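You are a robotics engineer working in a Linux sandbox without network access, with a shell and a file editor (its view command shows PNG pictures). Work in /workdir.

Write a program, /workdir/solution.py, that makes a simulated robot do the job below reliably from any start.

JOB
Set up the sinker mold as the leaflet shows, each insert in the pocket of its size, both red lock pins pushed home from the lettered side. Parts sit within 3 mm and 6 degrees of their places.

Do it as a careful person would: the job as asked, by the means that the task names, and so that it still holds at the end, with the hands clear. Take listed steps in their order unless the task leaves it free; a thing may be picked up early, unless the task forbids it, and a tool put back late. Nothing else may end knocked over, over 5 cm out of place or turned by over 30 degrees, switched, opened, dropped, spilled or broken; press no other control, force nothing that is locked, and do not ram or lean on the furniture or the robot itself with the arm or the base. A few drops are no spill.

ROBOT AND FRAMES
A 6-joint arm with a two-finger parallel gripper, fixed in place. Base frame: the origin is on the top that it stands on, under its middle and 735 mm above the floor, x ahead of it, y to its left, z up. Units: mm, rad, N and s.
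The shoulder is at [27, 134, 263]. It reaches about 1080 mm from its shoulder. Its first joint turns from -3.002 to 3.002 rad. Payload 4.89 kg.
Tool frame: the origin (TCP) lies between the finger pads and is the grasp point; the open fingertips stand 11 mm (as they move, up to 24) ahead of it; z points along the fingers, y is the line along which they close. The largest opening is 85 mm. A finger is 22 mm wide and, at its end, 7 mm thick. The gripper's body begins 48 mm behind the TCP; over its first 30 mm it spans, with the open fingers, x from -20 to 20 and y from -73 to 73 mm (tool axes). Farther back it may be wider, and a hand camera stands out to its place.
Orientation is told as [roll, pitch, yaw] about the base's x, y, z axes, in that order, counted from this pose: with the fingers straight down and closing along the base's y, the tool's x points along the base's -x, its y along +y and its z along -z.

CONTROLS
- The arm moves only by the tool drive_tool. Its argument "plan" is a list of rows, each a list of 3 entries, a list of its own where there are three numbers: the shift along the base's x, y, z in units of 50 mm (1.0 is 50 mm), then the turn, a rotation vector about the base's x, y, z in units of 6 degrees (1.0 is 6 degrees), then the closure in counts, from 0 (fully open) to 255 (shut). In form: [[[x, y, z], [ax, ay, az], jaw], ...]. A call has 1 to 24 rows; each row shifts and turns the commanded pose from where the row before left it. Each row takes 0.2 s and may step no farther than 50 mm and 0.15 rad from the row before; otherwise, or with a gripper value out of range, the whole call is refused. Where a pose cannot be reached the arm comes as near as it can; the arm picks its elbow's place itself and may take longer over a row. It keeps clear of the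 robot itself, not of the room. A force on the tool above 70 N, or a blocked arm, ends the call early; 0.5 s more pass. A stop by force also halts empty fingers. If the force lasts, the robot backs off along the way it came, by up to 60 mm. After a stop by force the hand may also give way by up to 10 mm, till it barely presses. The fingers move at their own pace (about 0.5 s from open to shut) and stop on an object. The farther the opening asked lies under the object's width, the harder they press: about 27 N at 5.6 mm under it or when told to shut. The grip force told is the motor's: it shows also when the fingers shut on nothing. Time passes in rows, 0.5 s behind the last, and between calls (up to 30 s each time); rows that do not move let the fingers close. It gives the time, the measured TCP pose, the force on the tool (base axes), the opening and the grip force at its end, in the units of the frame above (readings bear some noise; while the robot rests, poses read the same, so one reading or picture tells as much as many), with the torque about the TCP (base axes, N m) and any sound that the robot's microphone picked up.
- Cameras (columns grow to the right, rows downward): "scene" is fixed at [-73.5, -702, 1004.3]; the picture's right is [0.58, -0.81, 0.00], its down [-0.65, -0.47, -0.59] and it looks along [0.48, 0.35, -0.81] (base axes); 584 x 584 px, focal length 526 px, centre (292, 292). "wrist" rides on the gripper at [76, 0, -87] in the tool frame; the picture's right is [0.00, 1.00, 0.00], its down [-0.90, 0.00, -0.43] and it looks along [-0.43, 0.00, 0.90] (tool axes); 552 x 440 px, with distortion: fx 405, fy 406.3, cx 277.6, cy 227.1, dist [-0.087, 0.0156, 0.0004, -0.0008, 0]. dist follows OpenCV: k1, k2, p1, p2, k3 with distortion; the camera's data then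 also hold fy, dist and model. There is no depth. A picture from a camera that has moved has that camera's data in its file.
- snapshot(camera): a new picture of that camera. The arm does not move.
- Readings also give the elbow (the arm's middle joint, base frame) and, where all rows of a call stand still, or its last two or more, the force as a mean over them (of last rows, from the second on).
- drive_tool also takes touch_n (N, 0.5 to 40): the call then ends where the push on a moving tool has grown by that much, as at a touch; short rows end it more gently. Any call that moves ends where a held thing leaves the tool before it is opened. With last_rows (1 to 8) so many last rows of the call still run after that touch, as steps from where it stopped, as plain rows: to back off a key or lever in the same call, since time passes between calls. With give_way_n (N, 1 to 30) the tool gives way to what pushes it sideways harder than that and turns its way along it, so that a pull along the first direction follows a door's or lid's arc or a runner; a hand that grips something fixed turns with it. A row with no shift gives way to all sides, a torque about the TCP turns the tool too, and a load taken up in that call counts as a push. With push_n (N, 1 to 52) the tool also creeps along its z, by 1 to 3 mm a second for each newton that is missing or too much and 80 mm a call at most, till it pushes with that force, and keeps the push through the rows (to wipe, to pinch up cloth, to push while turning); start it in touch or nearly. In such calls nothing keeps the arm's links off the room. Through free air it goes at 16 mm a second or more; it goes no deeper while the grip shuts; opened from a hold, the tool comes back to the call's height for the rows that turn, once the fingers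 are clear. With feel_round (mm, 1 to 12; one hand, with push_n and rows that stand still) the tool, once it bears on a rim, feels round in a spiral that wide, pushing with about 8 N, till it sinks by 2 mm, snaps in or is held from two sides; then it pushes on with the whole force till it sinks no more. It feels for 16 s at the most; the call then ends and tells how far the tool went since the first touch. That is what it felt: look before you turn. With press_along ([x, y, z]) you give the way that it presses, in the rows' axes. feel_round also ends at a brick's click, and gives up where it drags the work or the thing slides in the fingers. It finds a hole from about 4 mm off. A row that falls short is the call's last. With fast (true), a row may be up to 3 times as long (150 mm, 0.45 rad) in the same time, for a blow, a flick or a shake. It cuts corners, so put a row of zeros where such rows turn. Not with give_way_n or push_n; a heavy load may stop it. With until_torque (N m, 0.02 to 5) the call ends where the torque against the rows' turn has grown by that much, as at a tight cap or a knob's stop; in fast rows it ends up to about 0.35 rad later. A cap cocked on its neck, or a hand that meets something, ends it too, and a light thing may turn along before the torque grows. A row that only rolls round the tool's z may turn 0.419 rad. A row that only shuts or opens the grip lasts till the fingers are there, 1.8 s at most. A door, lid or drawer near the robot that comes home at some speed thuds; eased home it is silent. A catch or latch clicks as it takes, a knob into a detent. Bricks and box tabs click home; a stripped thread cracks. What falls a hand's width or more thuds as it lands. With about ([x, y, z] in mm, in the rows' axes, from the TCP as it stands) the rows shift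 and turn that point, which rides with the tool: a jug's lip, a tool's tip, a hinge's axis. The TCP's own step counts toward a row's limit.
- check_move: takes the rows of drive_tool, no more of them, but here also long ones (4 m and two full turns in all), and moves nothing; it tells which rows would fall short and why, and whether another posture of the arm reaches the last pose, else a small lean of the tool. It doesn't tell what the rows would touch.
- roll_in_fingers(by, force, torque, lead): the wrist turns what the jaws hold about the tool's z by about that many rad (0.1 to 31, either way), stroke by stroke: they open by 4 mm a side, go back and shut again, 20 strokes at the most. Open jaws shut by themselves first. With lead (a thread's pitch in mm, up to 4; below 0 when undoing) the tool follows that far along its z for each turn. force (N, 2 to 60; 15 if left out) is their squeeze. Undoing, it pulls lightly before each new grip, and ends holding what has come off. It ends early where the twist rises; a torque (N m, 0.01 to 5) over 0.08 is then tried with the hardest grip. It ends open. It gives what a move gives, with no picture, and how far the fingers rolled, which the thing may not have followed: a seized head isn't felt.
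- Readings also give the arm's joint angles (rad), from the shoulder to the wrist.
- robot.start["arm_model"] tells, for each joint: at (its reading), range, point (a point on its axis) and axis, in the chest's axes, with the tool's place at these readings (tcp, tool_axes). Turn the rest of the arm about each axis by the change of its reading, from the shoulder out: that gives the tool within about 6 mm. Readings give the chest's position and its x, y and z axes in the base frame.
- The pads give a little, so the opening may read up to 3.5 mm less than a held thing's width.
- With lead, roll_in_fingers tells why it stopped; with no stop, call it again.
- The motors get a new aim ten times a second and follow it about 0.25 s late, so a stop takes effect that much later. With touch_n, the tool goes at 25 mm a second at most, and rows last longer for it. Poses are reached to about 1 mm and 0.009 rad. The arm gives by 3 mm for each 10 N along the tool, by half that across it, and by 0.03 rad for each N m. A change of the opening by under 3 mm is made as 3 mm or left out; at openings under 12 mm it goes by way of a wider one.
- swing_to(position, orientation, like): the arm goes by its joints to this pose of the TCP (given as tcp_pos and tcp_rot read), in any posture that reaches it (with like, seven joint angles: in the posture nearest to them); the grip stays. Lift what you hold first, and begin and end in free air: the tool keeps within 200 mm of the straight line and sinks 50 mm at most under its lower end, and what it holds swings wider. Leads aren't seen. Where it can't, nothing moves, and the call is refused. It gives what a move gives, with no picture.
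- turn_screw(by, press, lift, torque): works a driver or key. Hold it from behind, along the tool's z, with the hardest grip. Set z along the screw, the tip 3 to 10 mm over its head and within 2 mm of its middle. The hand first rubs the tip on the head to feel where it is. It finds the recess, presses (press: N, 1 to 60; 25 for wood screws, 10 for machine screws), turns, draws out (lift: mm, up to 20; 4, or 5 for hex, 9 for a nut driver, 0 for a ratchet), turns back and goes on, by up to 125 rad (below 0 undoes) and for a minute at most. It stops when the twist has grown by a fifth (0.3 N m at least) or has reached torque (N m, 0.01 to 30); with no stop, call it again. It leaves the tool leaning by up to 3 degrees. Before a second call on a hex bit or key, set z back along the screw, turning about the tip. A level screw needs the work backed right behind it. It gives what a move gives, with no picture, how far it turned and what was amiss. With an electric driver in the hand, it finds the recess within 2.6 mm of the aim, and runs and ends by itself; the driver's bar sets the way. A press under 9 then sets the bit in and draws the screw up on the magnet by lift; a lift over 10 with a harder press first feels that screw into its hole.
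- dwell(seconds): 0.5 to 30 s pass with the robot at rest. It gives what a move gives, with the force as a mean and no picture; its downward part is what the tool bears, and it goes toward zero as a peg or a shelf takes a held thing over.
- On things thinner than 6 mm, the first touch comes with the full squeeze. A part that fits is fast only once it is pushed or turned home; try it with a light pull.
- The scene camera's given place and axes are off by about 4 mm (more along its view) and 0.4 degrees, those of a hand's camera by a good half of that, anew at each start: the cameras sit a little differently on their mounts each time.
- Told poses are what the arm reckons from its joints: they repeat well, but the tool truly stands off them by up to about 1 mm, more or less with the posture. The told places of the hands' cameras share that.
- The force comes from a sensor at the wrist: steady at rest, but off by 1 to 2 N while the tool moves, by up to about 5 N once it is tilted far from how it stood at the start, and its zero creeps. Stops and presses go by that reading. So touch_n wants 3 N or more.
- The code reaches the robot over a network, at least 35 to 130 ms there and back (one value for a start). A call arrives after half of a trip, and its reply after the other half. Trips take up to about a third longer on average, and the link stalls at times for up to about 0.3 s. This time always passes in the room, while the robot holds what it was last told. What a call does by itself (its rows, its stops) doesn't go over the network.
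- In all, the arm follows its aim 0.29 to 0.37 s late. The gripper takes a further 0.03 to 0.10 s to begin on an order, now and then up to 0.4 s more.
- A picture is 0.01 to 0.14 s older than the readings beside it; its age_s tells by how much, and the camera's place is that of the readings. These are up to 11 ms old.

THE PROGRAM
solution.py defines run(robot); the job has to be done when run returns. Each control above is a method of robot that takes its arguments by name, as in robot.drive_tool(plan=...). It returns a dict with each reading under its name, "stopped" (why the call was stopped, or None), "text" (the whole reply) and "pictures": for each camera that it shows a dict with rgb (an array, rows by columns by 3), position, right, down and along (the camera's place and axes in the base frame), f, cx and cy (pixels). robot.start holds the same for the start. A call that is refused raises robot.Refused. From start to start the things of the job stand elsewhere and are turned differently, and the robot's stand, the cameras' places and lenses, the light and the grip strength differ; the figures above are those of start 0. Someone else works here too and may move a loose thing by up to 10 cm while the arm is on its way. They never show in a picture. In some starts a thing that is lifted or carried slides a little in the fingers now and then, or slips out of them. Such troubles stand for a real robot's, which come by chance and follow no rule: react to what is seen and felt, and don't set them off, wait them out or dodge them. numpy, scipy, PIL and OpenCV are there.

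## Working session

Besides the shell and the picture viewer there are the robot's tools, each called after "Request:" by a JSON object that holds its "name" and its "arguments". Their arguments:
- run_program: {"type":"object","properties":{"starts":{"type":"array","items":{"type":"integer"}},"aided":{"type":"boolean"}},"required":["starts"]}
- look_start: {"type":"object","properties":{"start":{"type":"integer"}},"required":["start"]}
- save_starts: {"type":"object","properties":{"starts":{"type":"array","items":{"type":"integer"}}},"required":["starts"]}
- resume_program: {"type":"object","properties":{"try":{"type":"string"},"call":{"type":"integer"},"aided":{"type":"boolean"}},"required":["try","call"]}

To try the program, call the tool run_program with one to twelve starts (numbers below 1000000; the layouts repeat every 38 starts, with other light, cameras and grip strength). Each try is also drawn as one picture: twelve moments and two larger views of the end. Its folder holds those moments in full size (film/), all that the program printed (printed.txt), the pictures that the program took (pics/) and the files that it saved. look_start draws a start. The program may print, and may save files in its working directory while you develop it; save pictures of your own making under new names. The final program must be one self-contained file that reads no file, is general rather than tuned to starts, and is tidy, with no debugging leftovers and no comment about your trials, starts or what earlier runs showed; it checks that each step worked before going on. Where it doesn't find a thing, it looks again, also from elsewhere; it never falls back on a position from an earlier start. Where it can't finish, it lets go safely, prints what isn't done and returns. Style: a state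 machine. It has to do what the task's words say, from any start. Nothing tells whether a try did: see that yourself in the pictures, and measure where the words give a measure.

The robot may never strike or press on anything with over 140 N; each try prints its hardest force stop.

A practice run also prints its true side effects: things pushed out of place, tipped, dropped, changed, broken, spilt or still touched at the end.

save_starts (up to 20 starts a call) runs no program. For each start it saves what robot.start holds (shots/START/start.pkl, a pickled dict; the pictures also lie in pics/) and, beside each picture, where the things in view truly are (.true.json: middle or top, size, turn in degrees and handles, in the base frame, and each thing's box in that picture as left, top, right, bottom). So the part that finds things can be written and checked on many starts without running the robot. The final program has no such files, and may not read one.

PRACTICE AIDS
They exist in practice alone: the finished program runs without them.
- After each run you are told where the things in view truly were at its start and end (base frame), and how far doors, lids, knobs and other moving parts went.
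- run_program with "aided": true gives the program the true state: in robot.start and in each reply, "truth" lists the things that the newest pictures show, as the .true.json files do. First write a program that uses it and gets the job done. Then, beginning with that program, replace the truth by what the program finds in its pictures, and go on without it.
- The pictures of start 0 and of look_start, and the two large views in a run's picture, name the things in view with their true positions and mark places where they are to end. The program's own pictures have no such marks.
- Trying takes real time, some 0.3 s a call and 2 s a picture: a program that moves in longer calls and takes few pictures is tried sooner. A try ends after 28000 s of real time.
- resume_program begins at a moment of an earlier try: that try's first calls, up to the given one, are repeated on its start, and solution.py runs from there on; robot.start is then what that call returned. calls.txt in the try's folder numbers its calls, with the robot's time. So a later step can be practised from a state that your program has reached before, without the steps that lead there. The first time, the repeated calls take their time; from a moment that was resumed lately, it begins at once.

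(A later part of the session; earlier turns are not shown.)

```bash
cd /workdir; md5sum solution.py; ls; ls runs | tail -30; ls runs/027_start1003 runs/027_start1003/pics | head -100; cat runs/027_start1003/printed.txt
```

```text
a185b43df6f86716eb225ca4de7d4b30  solution.py
dev
pics
runs
shots
solution.py
src
start0
view
022_start96
022_start97
023_start110
023_start111
023_start112
023_start113
023_start76
023_start77
023_start80
023_start82
024_start80
025_start111
025_start80
025_start82
025_start85
025_start88
025_start93
026_start80
027_start1001
027_start1002
027_start1003
027_start1004
027_start1005
027_start1006
027_start1007
027_start1008
027_start1009
027_start1010
027_start1011
027_start1012
runs/027_start1003:
calls.txt
film
film.png
pics
printed.txt
solution.py

runs/027_start1003/pics:
000_scene.json
000_scene.png
000_wrist.json
000_wrist.png
001_scene.json
001_scene.png
003_wrist.json
003_wrist.png
015_wrist.json
015_wrist.png
018_wrist.json
018_wrist.png
020_wrist.json
020_wrist.png
022_wrist.json
022_wrist.png
025_wrist.json
025_wrist.png
027_wrist.json
027_wrist.png
030_wrist.json
030_wrist.png
032_wrist.json
032_wrist.png
035_wrist.json
035_wrist.png
043_wrist.json
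043_wrist.png
052_wrist.json
052_wrist.png
055_wrist.json
055_wrist.png
061_wrist.json
061_wrist.png
070_wrist.json
070_wrist.png
072_wrist.json
072_wrist.png
079_wrist.json
079_wrist.png
087_wrist.json
087_wrist.png
089_wrist.json
089_wrist.png
097_wrist.json
097_wrist.png
105_wrist.json
105_wrist.png
109_wrist.json
109_wrist.png
111_wrist.json
111_wrist.png
113_wrist.json
113_wrist.png
116_wrist.json
116_wrist.png
118_wrist.json
118_wrist.png
120_wrist.json
120_wrist.png
122_wrist.json
122_wrist.png
125_wrist.json
125_wrist.png
129_wrist.json
129_wrist.png
133_wrist.json
133_wrist.png
135_wrist.json
135_wrist.png
137_wrist.json
137_wrist.png
141_wrist.json
141_wrist.png
146_wrist.json
146_wrist.png
151_wrist.json
151_wrist.png
154_wrist.json
154_wrist.png
159_wrist.json
159_wrist.png
163_wrist.json
163_wrist.png
166_wrist.json
166_wrist.png
170_wrist.json
170_wrist.png
172_wrist.json
172_wrist.png
174_wrist.json
Not done (no sprue plate is to be found that can be gripped): sprue plate, lock pin 1, lock pin 2, core pin 1, core pin 2, core pin 3, core pin 4, pouring cup.
```

```bash
cd /workdir; cat src/00_head.py src/10_geometry.py src/20_solids.py src/25_hand.py src/30_kinds.py
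```

```text
"""Sets up the sinker mold: four inserts, the sprue plate, two lock pins, four core pins, the pouring cup.

Every thing is found by its colour and then measured by fitting its edges to the pictures. Each part is
looked at before it is gripped, measured again in the hand, eased into its place and checked there.
Lengths are in mm, forces in N.
"""
import collections
import copy
import functools
import heapq
import itertools
import math

import cv2
import numpy as np
from scipy import ndimage
from scipy.spatial.transform import Rotation


# ---------------------------------------------------------------- geometry

X, Y, Z = np.eye(3)
DOWN = np.diag([-1.0, 1.0, -1.0])


def vec(*values):
    return np.array(values, float)


def unit(v):
    return v / max(np.linalg.norm(v), 1e-9)


def turn(rotvec):
    return cv2.Rodrigues(np.asarray(rotvec, float))[0]


def rotvec_of(R):
    return Rotation.from_matrix(R).as_rotvec()


def angle(a, b):
    """Angle between two directions, in degrees."""
    return math.degrees(math.acos(np.clip(unit(a) @ unit(b), -1, 1)))


def swing(a, b):
    """Rotation vector of the shortest turn from direction a to direction b."""
    axis = np.cross(a, b)
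    if np.linalg.norm(axis) < 1e-6:
        axis = np.cross(a, Y if abs(unit(a)[1]) < 0.9 else X)
    return unit(axis) * math.radians(angle(a, b))


def heading(degrees):
    return vec(math.cos(math.radians(degrees)), math.sin(math.radians(degrees)), 0)


def basis(z, y):
    """The axes with this z, and with y as near to the given one as can be."""
    x = unit(np.cross(y, z))
    return np.c_[x, np.cross(unit(z), x), unit(z)]


class Pose:
    """A rigid frame: origin p and axes R (columns), in its parent's frame."""

    def __init__(self, p=(0, 0, 0), R=np.eye(3)):
        self.p, self.R = np.array(p, float), np.array(R, float)

    @classmethod
    def level(cls, p, degrees):
        return cls(p, turn(Z * math.radians(degrees)))

    @classmethod
    def along(cls, p, axis):
        return cls(p, turn(swing(Z, axis)))

    x = property(lambda self: self.R[:, 0])
    y = property(lambda self: self.R[:, 1])
    z = property(lambda self: self.R[:, 2])
    yaw = property(lambda self: math.degrees(math.atan2(self.R[1, 0], self.R[0, 0])))

    def __call__(self, points):
        return np.asarray(points, float) @ self.R.T + self.p

    def local(self, points):
        return (np.asarray(points, float) - self.p) @ self.R

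    def __matmul__(self, other):
        return Pose(self(other.p), self.R @ other.R)

    def __add__(self, shift):
        return Pose(self.p + shift, self.R)

    def __sub__(self, shift):
        return Pose(self.p - shift, self.R)

    def inverse(self):
        return Pose(-self.p @ self.R, self.R.T)

    def nudged(self, step):
        """Shifted by step[:3] and turned about its origin by step[3:], in the parent's axes."""
        return Pose(self.p + step[:3], turn(step[3:]) @ self.R)


def tool_pose(p, yaw, lean=0.0):
    """The tool at p, its camera facing the heading yaw, its fingers leant forward by lean (degrees)."""
    return Pose(p, turn(Z * math.radians(yaw)) @ turn(-Y * math.radians(lean)) @ DOWN)


def box(x, y, z):
    """A box from its three (low, high) ranges, as (pose, half sizes, round)."""
    low, high = np.sort(vec(x, y, z), axis=1).T
    return Pose((low + high) / 2), (high - low) / 2, False


def rod(radius, z, x=0.0, y=0.0):
    """A cylinder along z over the range z, as (pose, half sizes, round)."""
    return Pose((x, y, sum(z) / 2)), vec(radius, radius, abs(z[1] - z[0]) / 2), True


def placed(pose, shapes):
    return [(pose @ frame, half, is_round) for frame, half, is_round in shapes]


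class Solids:
    """Boxes and cylinders that block the hand and the view."""

    def __init__(self, shapes):
        self.p = np.array([frame.p for frame, _, _ in shapes])
        self.R = np.array([frame.R for frame, _, _ in shapes])
        self.half = np.array([half for _, half, _ in shapes])[:, None]
        self.round = np.array([is_round for _, _, is_round in shapes])

    def local(self, points):
        return (points - self.p[:, None]) @ self.R

    def distance(self, points):
        """Signed distance from each point to the nearest solid."""
        q = self.local(points)
        over = np.abs(q) - self.half
        over[self.round, :, 0] = np.hypot(q[self.round, :, 0], q[self.round, :, 1]) - self.half[self.round, :, 0]
        over[self.round, :, 1] = -1e3
        return (np.linalg.norm(np.maximum(over, 0), axis=2) + np.minimum(over.max(axis=2), 0)).min(axis=0)

    def clearance(self, balls):
        """The least distance from balls (rows of x, y, z, radius) to the solids."""
        return (self.distance(balls[:, :3]) - balls[:, 3]).min()

    def height(self, point):
        """The height of the highest surface at the point's place on the table."""
        line = vec(*point[:2], 0) + np.outer(np.arange(0.5, 100), Z)
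        return line[self.distance(line) < 0, 2].max(initial=-0.5) + 0.5

    def hide(self, points, eye):
        """Which of the points cannot be seen from the eye."""
        q = self.local(points)
        way = self.local(eye[None]) - q + 1e-9
        half = np.maximum(self.half - 1.0, 0.5)
        a, b = (-half - q) / way, (half - q) / way
        enter, leave = np.minimum(a, b), np.maximum(a, b)
        flat, flat_way = q[self.round, :, :2], way[self.round, :, :2]
        speed = (flat_way ** 2).sum(axis=2)
        middle = -(flat * flat_way).sum(axis=2) / speed
        chord = middle ** 2 - ((flat ** 2).sum(axis=2) - half[self.round, :, 0] ** 2) / speed
        chord = np.where(chord > 0, np.sqrt(np.abs(chord)), -1)
        enter[self.round, :, 0], leave[self.round, :, 0] = middle - chord, middle + chord
        return (np.maximum(enter.max(axis=2), 0) < np.minimum(leave.min(axis=2), 1)).any(axis=0)


# ---------------------------------------------------------------- the hand's shape

def finger_tip(gap):
    """How far the fingertips stand ahead of the TCP at this opening."""
    return math.sqrt(56.8 ** 2 - (gap / 2 - 5.44) ** 2) - 32.6


def finger_shapes(gap):
    """The fingers and their links as boxes in the tool's frame."""
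    tip, inner = finger_tip(gap), gap / 2
    shapes = []
    for side in (-1, 1):
        shapes.append(box((-13, 13), (side * (inner - 2), side * (inner + 10)), (tip - 38, tip + 2)))
        shapes.append(box((-9, 9), (side * inner, side * (inner + 18)), (tip - 50, tip - 8)))
        shapes.append(box((-15, 15), (side * (inner + 4), side * (inner + 27)), (tip - 60, tip - 30)))
        shapes.append(box((-20, 20), (side * (inner + 10), side * (50 + 0.6 * inner)), (-70, tip - 42)))
    return shapes


@functools.lru_cache
def hand_balls(gap):
    """The hand with its camera as balls in the tool's frame: rows of x, y, z, radius."""
    tip, inner = finger_tip(gap), gap / 2
    half = [(x, inner + 3.5, tip - 3.5 - 7 * i, 3.5) for x in (-7.5, 0, 7.5) for i in range(5)]
    half += [(x, inner + y, tip - 0.5, 0.5) for x in (-10.5, 10.5) for y in (0.5, 6.5)]
    half += [(0, inner + 10, tip - 20, 8), (0, inner + 12, tip - 31, 11), (0, inner + 14, tip - 44, 14),
             (0, 28 + 0.6 * inner, (tip - 107) / 2, 18), (0, 44 + 0.22 * inner, -65, 20), (0, 20, -68, 20)]
    body = [(0, 0, -105, 42), (0, 0, -140, 42), (0, 0, -175, 44), (0, 0, -205, 46), (78, 0, -97, 26), (50, 0, -115, 26)]
    return np.vstack([half, vec(*half) * (1, -1, 1, 1), body])


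# ---------------------------------------------------------------- the things of the job

def ring(radius, z, x=0.0):
    t = np.linspace(0, 2 * math.pi, 36, endpoint=False)
    return np.c_[x + radius * np.cos(t), radius * np.sin(t), np.full(36, z)]


def patch(x, y, z, count=(7, 3)):
    return vec(*itertools.product(np.linspace(*x, count[0]), np.linspace(*y, count[1]), [z]))


def corners(shape):
    frame, half, _ = shape
    return frame(half * vec(*itertools.product((-1, 1), repeat=3)))


class Kind:
    """A thing's shape in its own frame: solids, convex point clouds for its outline, loops seen from +z.

    A part is gripped across width; from above, the fingertips come down to the height grip.
    sink is how deep it stands in a hole of the kit.
    """

    def __init__(self, name, colour, shapes, clouds, loops=(), width=0.0, grip=0.0, sink=0.0):
        self.name, self.colour, self.shapes, self.clouds, self.loops = name, colour, shapes, clouds, loops
        self.width, self.grip, self.sink = width, grip, sink
        self.points = np.vstack(clouds)
        self.probes = self.points[::6]
        self.length = self.points[:, 2].max()
        self.middle = Z * self.length / 2


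def turned(name, colour, pieces, bores, **more):
    """A turned part, tip at its origin, from pieces (radius, start, end, start's chamfer, end's chamfer)."""
    shapes = [rod(r, (a, b)) for r, a, b, _, _ in pieces]
    clouds = [np.vstack([ring(r - ca, a), ring(r, a + ca), ring(r, b - cb), ring(r - cb, b)])
              for r, a, b, ca, cb in pieces]
    return Kind(name, colour, shapes, clouds, [ring(*bore) for bore in bores], 2 * pieces[-1][0], **more)


def flat(name, colour, half_x, half_y, top, holes, **more):
    """A slab with holes (x, radius) along its middle."""
    slab = box((-half_x, half_x), (-half_y, half_y), (0, top))
    loops = [corners(slab)[[1, 3, 7, 5]]] + [ring(r, top, x) for x, r in holes]
    kind = Kind(name, colour, [slab], [corners(slab)], loops, 2 * half_y, **more)
    kind.probes = patch((-half_x, half_x), (-half_y, half_y), 0, (19, 4))
    return kind


POCKETS, POSTS, BOARD_TOP = (-60, -20, 20, 60), (-94, 94), 12.0
INSERTS = [turned(f"{size} oz insert", "brass", [(r, 0, 36, 1.2, 0.8)], [(r - 4, 36)], grip=20.5, sink=18)
           for size, r in (("1/4", 10), ("1/2", 12), ("1", 14), ("2", 16))]
LOCK_PIN = turned("lock pin", "red", [(3, 0, 40, 1.2, 0), (8, 40, 58, 1, 1.5)], [], grip=42)
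CORE_PIN = turned("core pin", "copper", [(2.5, 0, 36, 1.2, 0), (6.9, 36, 58, 0.7, 2)], [], grip=39, sink=26)
CUP = turned("pouring cup", "copper", [(6, 0, 10, 1, 0), (11.1, 10, 30, 1.2, 0)], [(9.5, 30)], grip=13, sink=10)
PINS = [LOCK_PIN, CORE_PIN]
ALIKE = {"brass": INSERTS, "red": [LOCK_PIN], "copper": [CORE_PIN, CUP]}
PLATE = flat("sprue plate", "steel", 108, 22, 12, [(x, 3) for x in POCKETS] + [(x, 8.5) for x in POSTS] + [(0, 6.5)])

BLOCK = flat("mold block", "slate", 108, 30, 30, [(x, kind.width / 2 + 0.5) for x, kind in zip(POCKETS, INSERTS)])
BLOCK.shapes += [rod(8, (30, 76), x) for x in POSTS]
BLOCK.clouds += [np.vstack([ring(8, 30, x), ring(8, 74, x), ring(6, 76, x)]) for x in POSTS]
BLOCK.loops += [ring(6, 76, x) for x in POSTS]

# The board carries two pin racks, two cradles, two bars and a cup holder.
BOARD = flat("board", "green", 280, 140, BOARD_TOP, [])
BOARD.shapes += [box((158, 257), (y - 12, y + 12), (12, 42)) for y in (-75, -15)]
BOARD.shapes += [box((x - 9, x + 9), (67, 102), (12, 27)) for x in (-200, 200)]
BOARD.shapes += [box((x - 3, x + 3), (48, 67), (12, 19)) for x in (-200, 200)]
BOARD.shapes += [box((x - 5, x + 5), (55, 115), (12, 22)) for x in (-60, 40)]
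BOARD.shapes += [box((-270, -240), (65, 95), (12, 32))]
BLOCK_ON_BOARD = Pose((0, -35, BOARD_TOP))
HOLDERS = {LOCK_PIN: [Pose((x, 106, 27), basis(-Y, X)) for x in (-200, 200)],
           CORE_PIN: [Pose((x, y, 16)) for x in (180, 235) for y in (-75, -15)]}
# A core pin that slips as it is drawn may catch aslant in the mouth of its hole.
ASLANT = {CORE_PIN: [hole @ Pose(Z * CORE_PIN.sink, turn(0.35 * heading(a))) @ Pose(-Z * 6)
                     for hole in HOLDERS[CORE_PIN] for a in range(0, 360, 45)]}

# The leaflet is a sheet that leans back over its foot; its origin is the middle of the lower edge.
SHEET = Pose((0, 0, 7), turn(X * math.radians(-30)))
SHEET_SHAPES = placed(SHEET, [box((-210, 210), (0, 3), (0, 297))])
FOOT_SHAPES = [box((-210, 210), (0, 193), (0, 3)), box((-200, 200), (85, 180), (0, 150))]
LEAFLET = Kind("leaflet", "paper", SHEET_SHAPES + FOOT_SHAPES, [corners(SHEET_SHAPES[0])], width=3)

TABLE = box((-2000, 2000), (-2000, 2000), (-100, 0))

# The robot's own body, with the margin that it keeps; the shoulder is given in the first joint's frame.
STAND = Solids([box((-120, 166), (-221, 141), (60, 115)), rod(110, (0, 70)), rod(98, (104, 348), 60),
                rod(40, (104, 1200), -80, -168)])
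SHOULDER = Solids(placed(Pose(R=basis(Y, X)), [rod(94, (0, 244))]))


class Thing:
    score = 1.0

    def __init__(self, kind, pose):
        self.kind, self.pose = kind, pose

    middle = property(lambda self: self.pose(self.kind.middle))
    shapes = property(lambda self: placed(self.pose, self.kind.shapes))
    tilt = property(lambda self: angle(self.pose.z, Z))


def shapes_of(things):
    return [shape for thing in things for shape in thing.shapes]


class Step:
    """One part's seat in the block's frame: it enters along -z, for depth mm, with the fingers closing along y.

    base is the thing that it enters; part and base are looked at with the part off the seat by stand_off.
    A part that catches is twisted to and fro by twist degrees.
    """

    def __init__(self, kind, name, seat, depth, base, stand_off):
        self.kind, self.name, self.seat, self.depth = kind, name, seat, depth
        self.base, self.stand_off, self.twist = base, seat.z * depth + stand_off, 0.4 if kind is PLATE else 3.0


def leaflet_steps():
    block, plate = Thing(BLOCK, Pose()), Thing(PLATE, Pose((0, 0, 48)))
    beside, before = vec(0, -42, 14), vec(0, -9, 8)
    steps = [Step(kind, kind.name, Pose((x, 0, 12)), 18, block, beside) for kind, x in zip(INSERTS, POCKETS)]
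    steps.append(Step(PLATE, PLATE.name, plate.pose, 28, block, beside))
    for number, x in enumerate(POSTS, 1):
        steps.append(Step(LOCK_PIN, f"lock pin {number}", Pose((x, 18, 64), basis(-Y, X)), 26, block, before))
    for number, x in enumerate(POCKETS, 1):
        steps.append(Step(CORE_PIN, f"core pin {number}", Pose((x, 0, 24)), 36, plate, beside))
    return steps + [Step(CUP, CUP.name, Pose((0, 0, 50)), 10, plate, beside)]


def assembly(steps):
    """The block with the parts of these steps in it, as one kind of thing."""
    parts = [Thing(BLOCK, Pose())] + [Thing(step.kind, step.seat) for step in steps]
    clouds = [part.pose(cloud) for part in parts for cloud in part.kind.clouds]
    loops = [part.pose(loop) for part in parts for loop in part.kind.loops]
    return Kind("mold", BLOCK.colour, shapes_of(parts), clouds, loops)
```

```bash
cd /workdir; cat src/40_view.py src/50_find.py
```

```text
# ---------------------------------------------------------------- pictures and edge fitting

def ramp(value, zero, one):
    return np.clip((value - zero) / (one - zero), 0, 1)


def spaced(loop, spacing, start=0.0):
    """Points at even steps round a closed loop."""
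    loop = np.vstack([loop, loop[:1]])
    along = np.r_[0, np.cumsum(np.linalg.norm(np.diff(loop, axis=0), axis=1))]
    steps = np.arange(spacing / 2, max(along[-1], spacing), spacing) + start
    return np.transpose([np.interp(steps, along, column) for column in loop.T])


def colour_masks(rgb):
    """For each colour of the job: how well each pixel matches it, from 0 to 1."""
    red, green, blue = np.log(rgb + 6).transpose(2, 0, 1)
    warm, yellow, light = red - green, green - blue, rgb[..., 1]
    hue = np.degrees(np.arctan2(yellow, warm))
    grey = ramp(np.hypot(warm, yellow), 0.3, 0.16)
    return {"brass": ramp(yellow - 1.1 * warm, 0.33, 0.55) * ramp(warm, 0.04, 0.11),
            "copper": ramp(hue, 55, 43) * ramp(hue, 15, 28) * ramp(warm, 0.12, 0.25),
            "red": ramp(hue, 28, 18) * ramp(warm, 0.3, 0.5),
            "green": ramp(warm, 0.1, 0.02) * ramp(yellow, 0.1, 0.22),
            "slate": grey * ramp(light, 160, 110),
            "steel": grey * ramp(light, 70, 110),
            "paper": grey * ramp(light, 90, 170)}


class View:
    """A picture with its camera. error holds the camera's shift (mm), turn and zoom (hundredths).

    For the hand's camera, mount is the tool's pose in the camera's frame and gap the fingers' opening.
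    """

    def __init__(self, picture, error, mount=None, gap=None):
        self.rgb = cv2.GaussianBlur(np.asarray(picture["rgb"], np.float32), (0, 0), 0.7)
        self.told = Pose(picture["position"], np.c_[picture["right"], picture["down"], picture["along"]])
        self.focal = vec(picture["f"], picture.get("fy", picture["f"]))
        self.centre = vec(picture["cx"], picture["cy"])
        self.dist = np.array(picture.get("dist", np.zeros(5)), float)
        self.error, self.masks, self.least_crossing = error, colour_masks(self.rgb), 0.0
        self.tool = mount and self.told @ mount
        self.hand = placed(self.tool, finger_shapes(gap)) if mount else []
        self.free = np.ones(self.rgb.shape[:2], np.float32)
        for shape in self.hand:
            cv2.fillConvexPoly(self.free, cv2.convexHull(self.project(corners(shape)).astype(np.int32)), 0)

    @property
    def camera(self):
        return self.told @ Pose(self.error[:3], turn(self.error[3:6] / 100))

    def edge_maps(self):
        """For eight directions: how clear an edge with that normal lies at or next to each pixel."""
        across, down = (cv2.Sobel(self.rgb, cv2.CV_32F, dx, 1 - dx, scale=0.19) for dx in (1, 0))
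        maps = [np.linalg.norm(across * math.cos(a) + down * math.sin(a), axis=2) for a in np.arange(8) * math.pi / 8]
        light = 25 + self.rgb.max(axis=2)
        return np.array([cv2.GaussianBlur(ramp((maps[i] - maps[i - 4]) / light, 0.015, 0.1), (0, 0), 1.0)
                         for i in range(8)])

    def ends_only(self):
        """The same view, blind to edges that run up and down the picture."""
        view = copy.copy(self)
        view.least_crossing = 0.5
        return view

    def project(self, points):
        q = self.camera.local(points)
        depth = np.maximum(q[:, 2], 1.0)
        x, y = np.clip(q[:, 0] / depth, -1.5, 1.5), np.clip(q[:, 1] / depth, -1.5, 1.5)
        k1, k2, p1, p2, k3 = self.dist
        rr = x * x + y * y
        grow = 1 + rr * (k1 + rr * (k2 + rr * k3))
        bent = np.c_[x * grow + 2 * p1 * x * y + p2 * (rr + 2 * x * x),
                     y * grow + p1 * (rr + 2 * y * y) + 2 * p2 * x * y]
        return bent * self.focal * (1 + self.error[6] / 100) + self.centre

    def on_level(self, pixel, z):
        """The point at height z that a pixel shows."""
        plain = (np.asarray(pixel, float) - self.centre) / self.focal / (1 + self.error[6] / 100)
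        camera = self.camera
        ray = camera.R @ np.r_[cv2.undistortPoints(plain[None, None], np.eye(3), self.dist).ravel(), 1]
        return camera.p + ray * (z - camera.p[2]) / min(ray[2], -1e-3)

    def sees(self, points, shapes=(), border=4):
        pixels = self.project(points)
        seen = ((pixels > border) & (pixels < vec(*self.rgb.shape[1::-1]) - 1 - border)).all(axis=1)
        shapes = list(shapes) + self.hand
        if shapes and seen.any():
            seen[seen] = ~Solids(shapes).hide(points[seen], self.camera.p)
        return seen

    def sample(self, pixels, picture=None):
        pixels = pixels.astype(np.float32)
        return cv2.remap(self.rgb if picture is None else picture, pixels[..., 0], pixels[..., 1], cv2.INTER_LINEAR)

    def outline(self, thing, others):
        """Points on the thing's visible edges, the edges' normals in the picture, and which are silhouette."""
        loops = [thing.pose(cloud) for cloud in thing.kind.clouds]
        loops = [cloud[cv2.convexHull(self.project(cloud).astype(np.float32), returnPoints=False).ravel()]
                 for cloud in loops]
        if angle(thing.pose.z, self.camera.p - thing.pose(Z * thing.kind.length)) < 80:
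            loops += [thing.pose(loop) for loop in thing.kind.loops]
        spacing = max(1.2, np.ptp(thing.kind.points) / 80)
        points, ahead = (np.vstack([spaced(loop, spacing, start) for loop in loops]) for start in (0, 0.2))
        rim = np.arange(len(points)) < sum(len(spaced(loop, spacing)) for loop in loops[:len(thing.kind.clouds)])
        way = self.project(ahead) - self.project(points)
        normals = way[:, ::-1] * (1, -1) / (np.linalg.norm(way, axis=1, keepdims=True) + 1e-9)
        seen = self.sees(points, list(others) + thing.shapes) & (np.abs(normals[:, 1]) >= self.least_crossing)
        return points[seen], normals[seen], rim[seen]

    def edges(self, pixels, normals, reach):
        """Along each normal: the offset of the clearest edge within reach, and how clear it is (0 to 1)."""
        steps = np.arange(-round(reach) - 1.5, round(reach) + 1.6, 0.5)
        line, aside = pixels[:, None] + normals[:, None] * steps[:, None], normals[:, None, ::-1] * (0.75, -0.75)
        left, right = self.sample(line + aside), self.sample(line - aside)
        colours = (left + right) / 2
        change = np.linalg.norm(colours[:, 3:] - colours[:, :-3], axis=2)
        askew = np.linalg.norm(left - right, axis=2)[:, 2:-3]
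        light = 25 + 0.5 * (colours[:, 4:-1] + colours[:, 1:-4]).max(axis=2)
        steps = steps[1:-4] + 0.75
        before, here, after = change[:, :-2], change[:, 1:-1], change[:, 2:]
        peak = (here >= before) & (here >= after)
        merit = peak * (here - 1.5 * askew) / light / (1 + (steps / reach) ** 2)
        rows, best = np.arange(len(pixels)), merit.argmax(axis=1)
        before, here, after = before[rows, best], here[rows, best], after[rows, best]
        between = np.clip(0.25 * (before - after) / np.minimum(before - 2 * here + after, -1e-6), -0.5, 0.5)
        return steps[best] + between, ramp(merit[rows, best], 0.005, 0.05)


def support(thing, views, others=()):
    """The share of the thing's visible edges that the pictures bear out, and the number of points tested."""
    marks = [np.zeros(0)]
    for view in views:
        points, normals, rim = view.outline(thing, others)
        if len(points):
            offset, clear = view.edges(view.project(points), normals, 2)
            slopes = np.c_[normals, rim]
            weighted = slopes.T * clear / (1 + offset ** 2)
            shift = np.linalg.solve(weighted @ slopes + 4 * np.eye(3), weighted @ offset)
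            shift = shift.clip((-2, -2, -0.6), (2, 2, 0.6))
            marks.append(clear * np.exp(-(offset - slopes @ shift) ** 2 / 1.5))
    marks = np.concatenate(marks)
    return marks.sum() / max(len(marks), 20), len(marks)


def fit(thing, views, slack, others=(), axes=np.eye(3), reaches=(8, 5, 3, 2, 2), calibrate=False):
    """The thing moved till its edges lie on those of the pictures.

    slack tells how far it may well be off, along (mm) and about (degrees) the given axes.
    Light makes a silhouette look a little thin or thick, so that much is not taken for distance.
    With calibrate, the error of the views' camera is fitted too.
    """
    slack = np.r_[slack[:3], np.radians(slack[3:]), 0.5, [2, 2, 4, 0.5, 0.5, 0.5, 0.1] if calibrate else []]
    total = np.r_[np.zeros(7), views[0].error if calibrate else []]
    for reach in reaches:
        slopes, offsets, weights = [np.zeros((0, len(slack)))], [[]], [[]]
        for view in views:
            points, normals, rim = view.outline(thing, others)
            if not len(points):
                continue
            pixels = view.project(points)
            offset, clear = view.edges(pixels, normals, reach)
            slope = np.transpose([((view.project(points + 0.1 * axis) - pixels) * normals).sum(axis=1) / 0.1
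                                  for axis in axes.T])
            columns = [slope, np.cross((points - thing.middle) @ axes, slope), rim[:, None]]
            for i in range(7 * calibrate):
                view.error[i] += 0.05
                columns.append(((view.project(points) - pixels) * normals).sum(axis=1, keepdims=True) / 0.05)
                view.error[i] -= 0.05
            slopes.append(np.hstack(columns))
            offsets.append(offset)
            weights.append(clear)
        slopes, offsets, weights = np.vstack(slopes), np.concatenate(offsets), np.concatenate(weights)
        step = np.zeros(len(slack))
        for scale in (reach, reach / 2, reach / 4, reach / 4):
            weighted = slopes.T * (0.5 * weights / (1 + ((offsets - slopes @ step) / scale) ** 2))
            step = np.linalg.solve(weighted @ slopes + np.diag(slack ** -2.0), weighted @ offsets - total / slack ** 2)
        step[6] = 0
        total += step
        R = turn(axes @ step[3:6]) @ thing.pose.R
        thing = Thing(thing.kind, Pose(thing.middle + axes @ step[:3] - R @ thing.kind.middle, R))
        if calibrate:
            views[0].error += step[7:]
    return thing


# ---------------------------------------------------------------- finding things

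def border(half_x, half_y, z):
    return np.vstack([patch((-half_x, half_x), (-half_y, half_y), z, (9, 2)),
                      patch((-half_x, half_x), (-half_y / 2, half_y / 2), z, (2, 3))])


def slab_pattern(kind, margin):
    """Where a flat thing's colour should show, and where it should not: (points, colour, weight)."""
    x, y, z = kind.shapes[0][1]
    return [(border(x - margin, y - margin, 2 * z), kind.colour, 1),
            (border(x + margin, y + margin, 2 * z), kind.colour, -1)]


FACE = SHEET @ Pose((0, 0, 148), turn(X * math.pi / 2))
LEAFLET_PATTERN = [(FACE(border(204, 142, 0)), "paper", 1), (FACE(border(218, 156, 0)), "paper", -1)]
BOARD_PATTERN = slab_pattern(BOARD, 12) + [(patch((-230, 130), (-110, 120), BOARD_TOP), "green", 1),
                                           (patch((-80, 80), (-55, -15), 42), "slate", 0.3),
                                           (patch((-80, 60), (75, 95), 34), "steel", 0.3),
                                           (patch((-150, 150), (220, 290), 110), "paper", 0.5)]


def scan(views, pattern, around, span):
    """The level pose within span (x, y, degrees) of around where the pattern matches best, and how well."""
    def match(guesses):
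        total = np.zeros(len(guesses))
        c, s = np.cos(np.radians(guesses[:, 2:])), np.sin(np.radians(guesses[:, 2:]))
        for points, colour, weight in pattern:
            x, y, z = points.T
            moved = around(np.dstack([guesses[:, :1] + c * x - s * y, guesses[:, 1:2] + s * x + c * y, z + 0 * c]))
            shown, count = 0, 0
            for view in views:
                pixels = view.project(moved.reshape(-1, 3)).reshape(len(guesses), -1, 2)
                free = view.sample(pixels, view.free)
                shown, count = shown + free * view.sample(pixels, view.masks[colour]), count + free
            total += weight * np.where(count > 0.5, shown / np.maximum(count, 0.5), 0.35).mean(axis=1)
        return total

    dice = np.random.default_rng(0)
    guesses = dice.uniform(-1, 1, (5000, 3)) * span
    for spread in (0.12, 0.08, 0.05, 0.03, 0.015, 0.008):
        best = guesses[np.argsort(-match(guesses))[:40]]
        guesses = np.vstack([best, np.repeat(best, 20, axis=0) + dice.normal(0, spread, (800, 3)) * span])
    scores = match(guesses)
    x, y, yaw = guesses[scores.argmax()]
    return around @ Pose.level((x, y, 0), yaw), scores.max()


def head_of(kind):
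    """The middle of a turned part's coloured piece, and half of that piece's length."""
    frame, half, _ = kind.shapes[-1]
    return frame.p, half[2]


def colour_contrast(thing, view, shifts=np.zeros((1, 2))):
    """How much more of a turned part's colour shows just inside its head's outline than just outside."""
    hull = cv2.convexHull(view.project(thing.pose(thing.kind.clouds[-1])).astype(np.float32))[:, 0]
    rim = spaced(hull, max(cv2.arcLength(hull, True), 1) / 32)
    middle, shares = rim.mean(axis=0), []
    for scale in (0.8, 1.2):
        pixels = middle + scale * (rim - middle) + shifts[:, None]
        free = view.sample(pixels, view.free)
        shares.append((view.sample(pixels, view.masks[thing.kind.colour]) * free).sum(axis=1) / (free.sum(axis=1) + 1))
    return shares[0] - shares[1]


def spots(view, kind, known):
    """Pixels where the kind's colour gathers, outside the known parts, the strongest first."""
    size = kind.width * view.focal[0] / max(view.camera.p[2] - 25, 100)
    mask = view.masks[kind.colour] * view.free
    for thing in known:
        cv2.fillConvexPoly(mask, cv2.convexHull(view.project(thing.pose(thing.kind.points)).astype(np.int32)), 0)
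    mask = cv2.GaussianBlur(mask, (0, 0), size / 3) - 0.5 * cv2.GaussianBlur(mask, (0, 0), size * 1.5)
    rows, columns = np.nonzero((mask == ndimage.maximum_filter(mask, int(size))) & (mask > 0.16))
    return np.c_[columns, rows][np.argsort(-mask[rows, columns])]


def resting_guesses(view, pixel, kinds, ground):
    """The best matching ways in which a part of these kinds may stand or lie at a pixel."""
    shifts = vec(*itertools.product(range(-7, 8), repeat=2)) * view.focal[0] * 1.6 / view.camera.p[2]
    levels = {ground.height(view.on_level(pixel, z) + shift) for z in (20, 45) for shift in ring(6, 0)[::9]}
    guesses = []
    for kind, level in itertools.product(kinds, levels):
        middle, half = head_of(kind)
        ways = [(-Z, half)] + [(heading(a), kind.width / 2) for a in range(0, 360, 15)]
        if kind not in PINS:
            ways.append((Z, middle[2]))
        if level > 40 and kind.sink:
            ways.append((Z, middle[2] - kind.sink))
        for axis, height in ways:
            def part_at(spot):
                return Thing(kind, Pose.along(view.on_level(spot, level + height) - axis * middle[2], axis))

            thing = part_at(pixel)
            points, normals, _ = view.outline(thing, ())
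            if len(points) < 25:
                continue
            pixels = np.round(view.project(points) + shifts[:, None]).astype(int)
            pixels = np.clip(pixels, 0, np.array(view.rgb.shape[1::-1]) - 1)
            bins = np.round(np.arctan2(normals[:, 1], normals[:, 0]) * 8 / math.pi).astype(int) % 8
            scores = view.edge_maps[bins, pixels[..., 1], pixels[..., 0]].mean(axis=1)
            scores += 0.5 * colour_contrast(thing, view, shifts)
            guesses.append((scores.max(), part_at(pixel + shifts[scores.argmax()])))
    guesses.sort(key=lambda guess: -guess[0])
    return [thing for kind, standing in itertools.product(kinds, (True, False))
            for thing in [thing for score, thing in guesses if thing.kind is kind and score > 0.7 * guesses[0][0]
                          and standing == (abs(thing.pose.z[2]) > 0.5)][:4]]


RESTING, LEANING, LEVEL = (6, 6, 0.1, 0.7, 0.7, 15), (6, 6, 5, 15, 15, 15), (8, 8, 0.2, 0.1, 0.1, 3)


class Sighting(Thing):
    """A part as the pictures show it: score (0 to 1) tells how surely, evidence ranks rival readings."""

    def __init__(self, thing, views, others, doubt=0.0):
        super().__init__(thing.kind, thing.pose)
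        share, count = support(thing, views, others)
        contrast = max(colour_contrast(thing, view)[0] for view in views)
        buried = bool(others) and Solids(others).distance(self.pose(head_of(self.kind)[0])[None])[0] < -3
        self.score = share * ramp(count, 10, 50) * ramp(contrast, 0.0, 0.25) - doubt - buried
        self.evidence = (self.score + 0.4 * contrast - 0.55) * math.sqrt(count)


def identify(favoured, views, others, guesses=()):
    """The best guess once fitted. Other guesses than the favoured, and leaning ones, have to fit clearly better."""
    resting = [Sighting(fit(thing, views, RESTING, others, reaches=(5, 3, 2)), views, others, doubt)
               for things, doubt in ((favoured, 0.0), (guesses, 0.04)) for thing in things]
    resting.sort(key=lambda seen: -seen.evidence)
    leaning = [Sighting(fit(seen, views, LEANING, others, reaches=(6, 6, 4, 3, 2)), views, others, 0.1)
               for seen in resting[:5] if len(views) > 1]
    return max(resting + leaning, key=lambda seen: seen.evidence, default=None)


def search(views, kinds, ground, others, known, expected):
    """Sightings of all turned parts of these kinds that the views show beside the known ones."""
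    def showing(point):
        return [view for view in views if view.sees(point[None], border=0)[0]]

    found = [identify([thing], showing(thing.middle), others) for thing in expected if showing(thing.middle)]
    for view in views:
        for pixel in spots(view, kinds[0], known + [seen for seen in found if seen.score > 0.65])[:8]:
            near = showing(view.on_level(pixel, 25)) or [view]
            found += filter(None, [identify(resting_guesses(view, pixel, kinds, ground), near, others)])
    kept = []
    for seen in sorted(found, key=lambda sighting: -sighting.evidence):
        head = seen.pose(head_of(seen.kind)[0])[None]
        if seen.score > 0.4 and all(Solids(other.shapes).distance(head)[0] > 4 for other in known + kept):
            kept.append(seen)
    return kept


def find_flat(kind, views, around, span, others=()):
    """The block or the plate, level, within span of the pose around."""
    pose, _ = scan(views, slab_pattern(kind, 5), around, span)
    return Sighting(fit(Thing(kind, pose), views, LEVEL, others, reaches=(12, 8, 5, 3, 2)), views, others)
```

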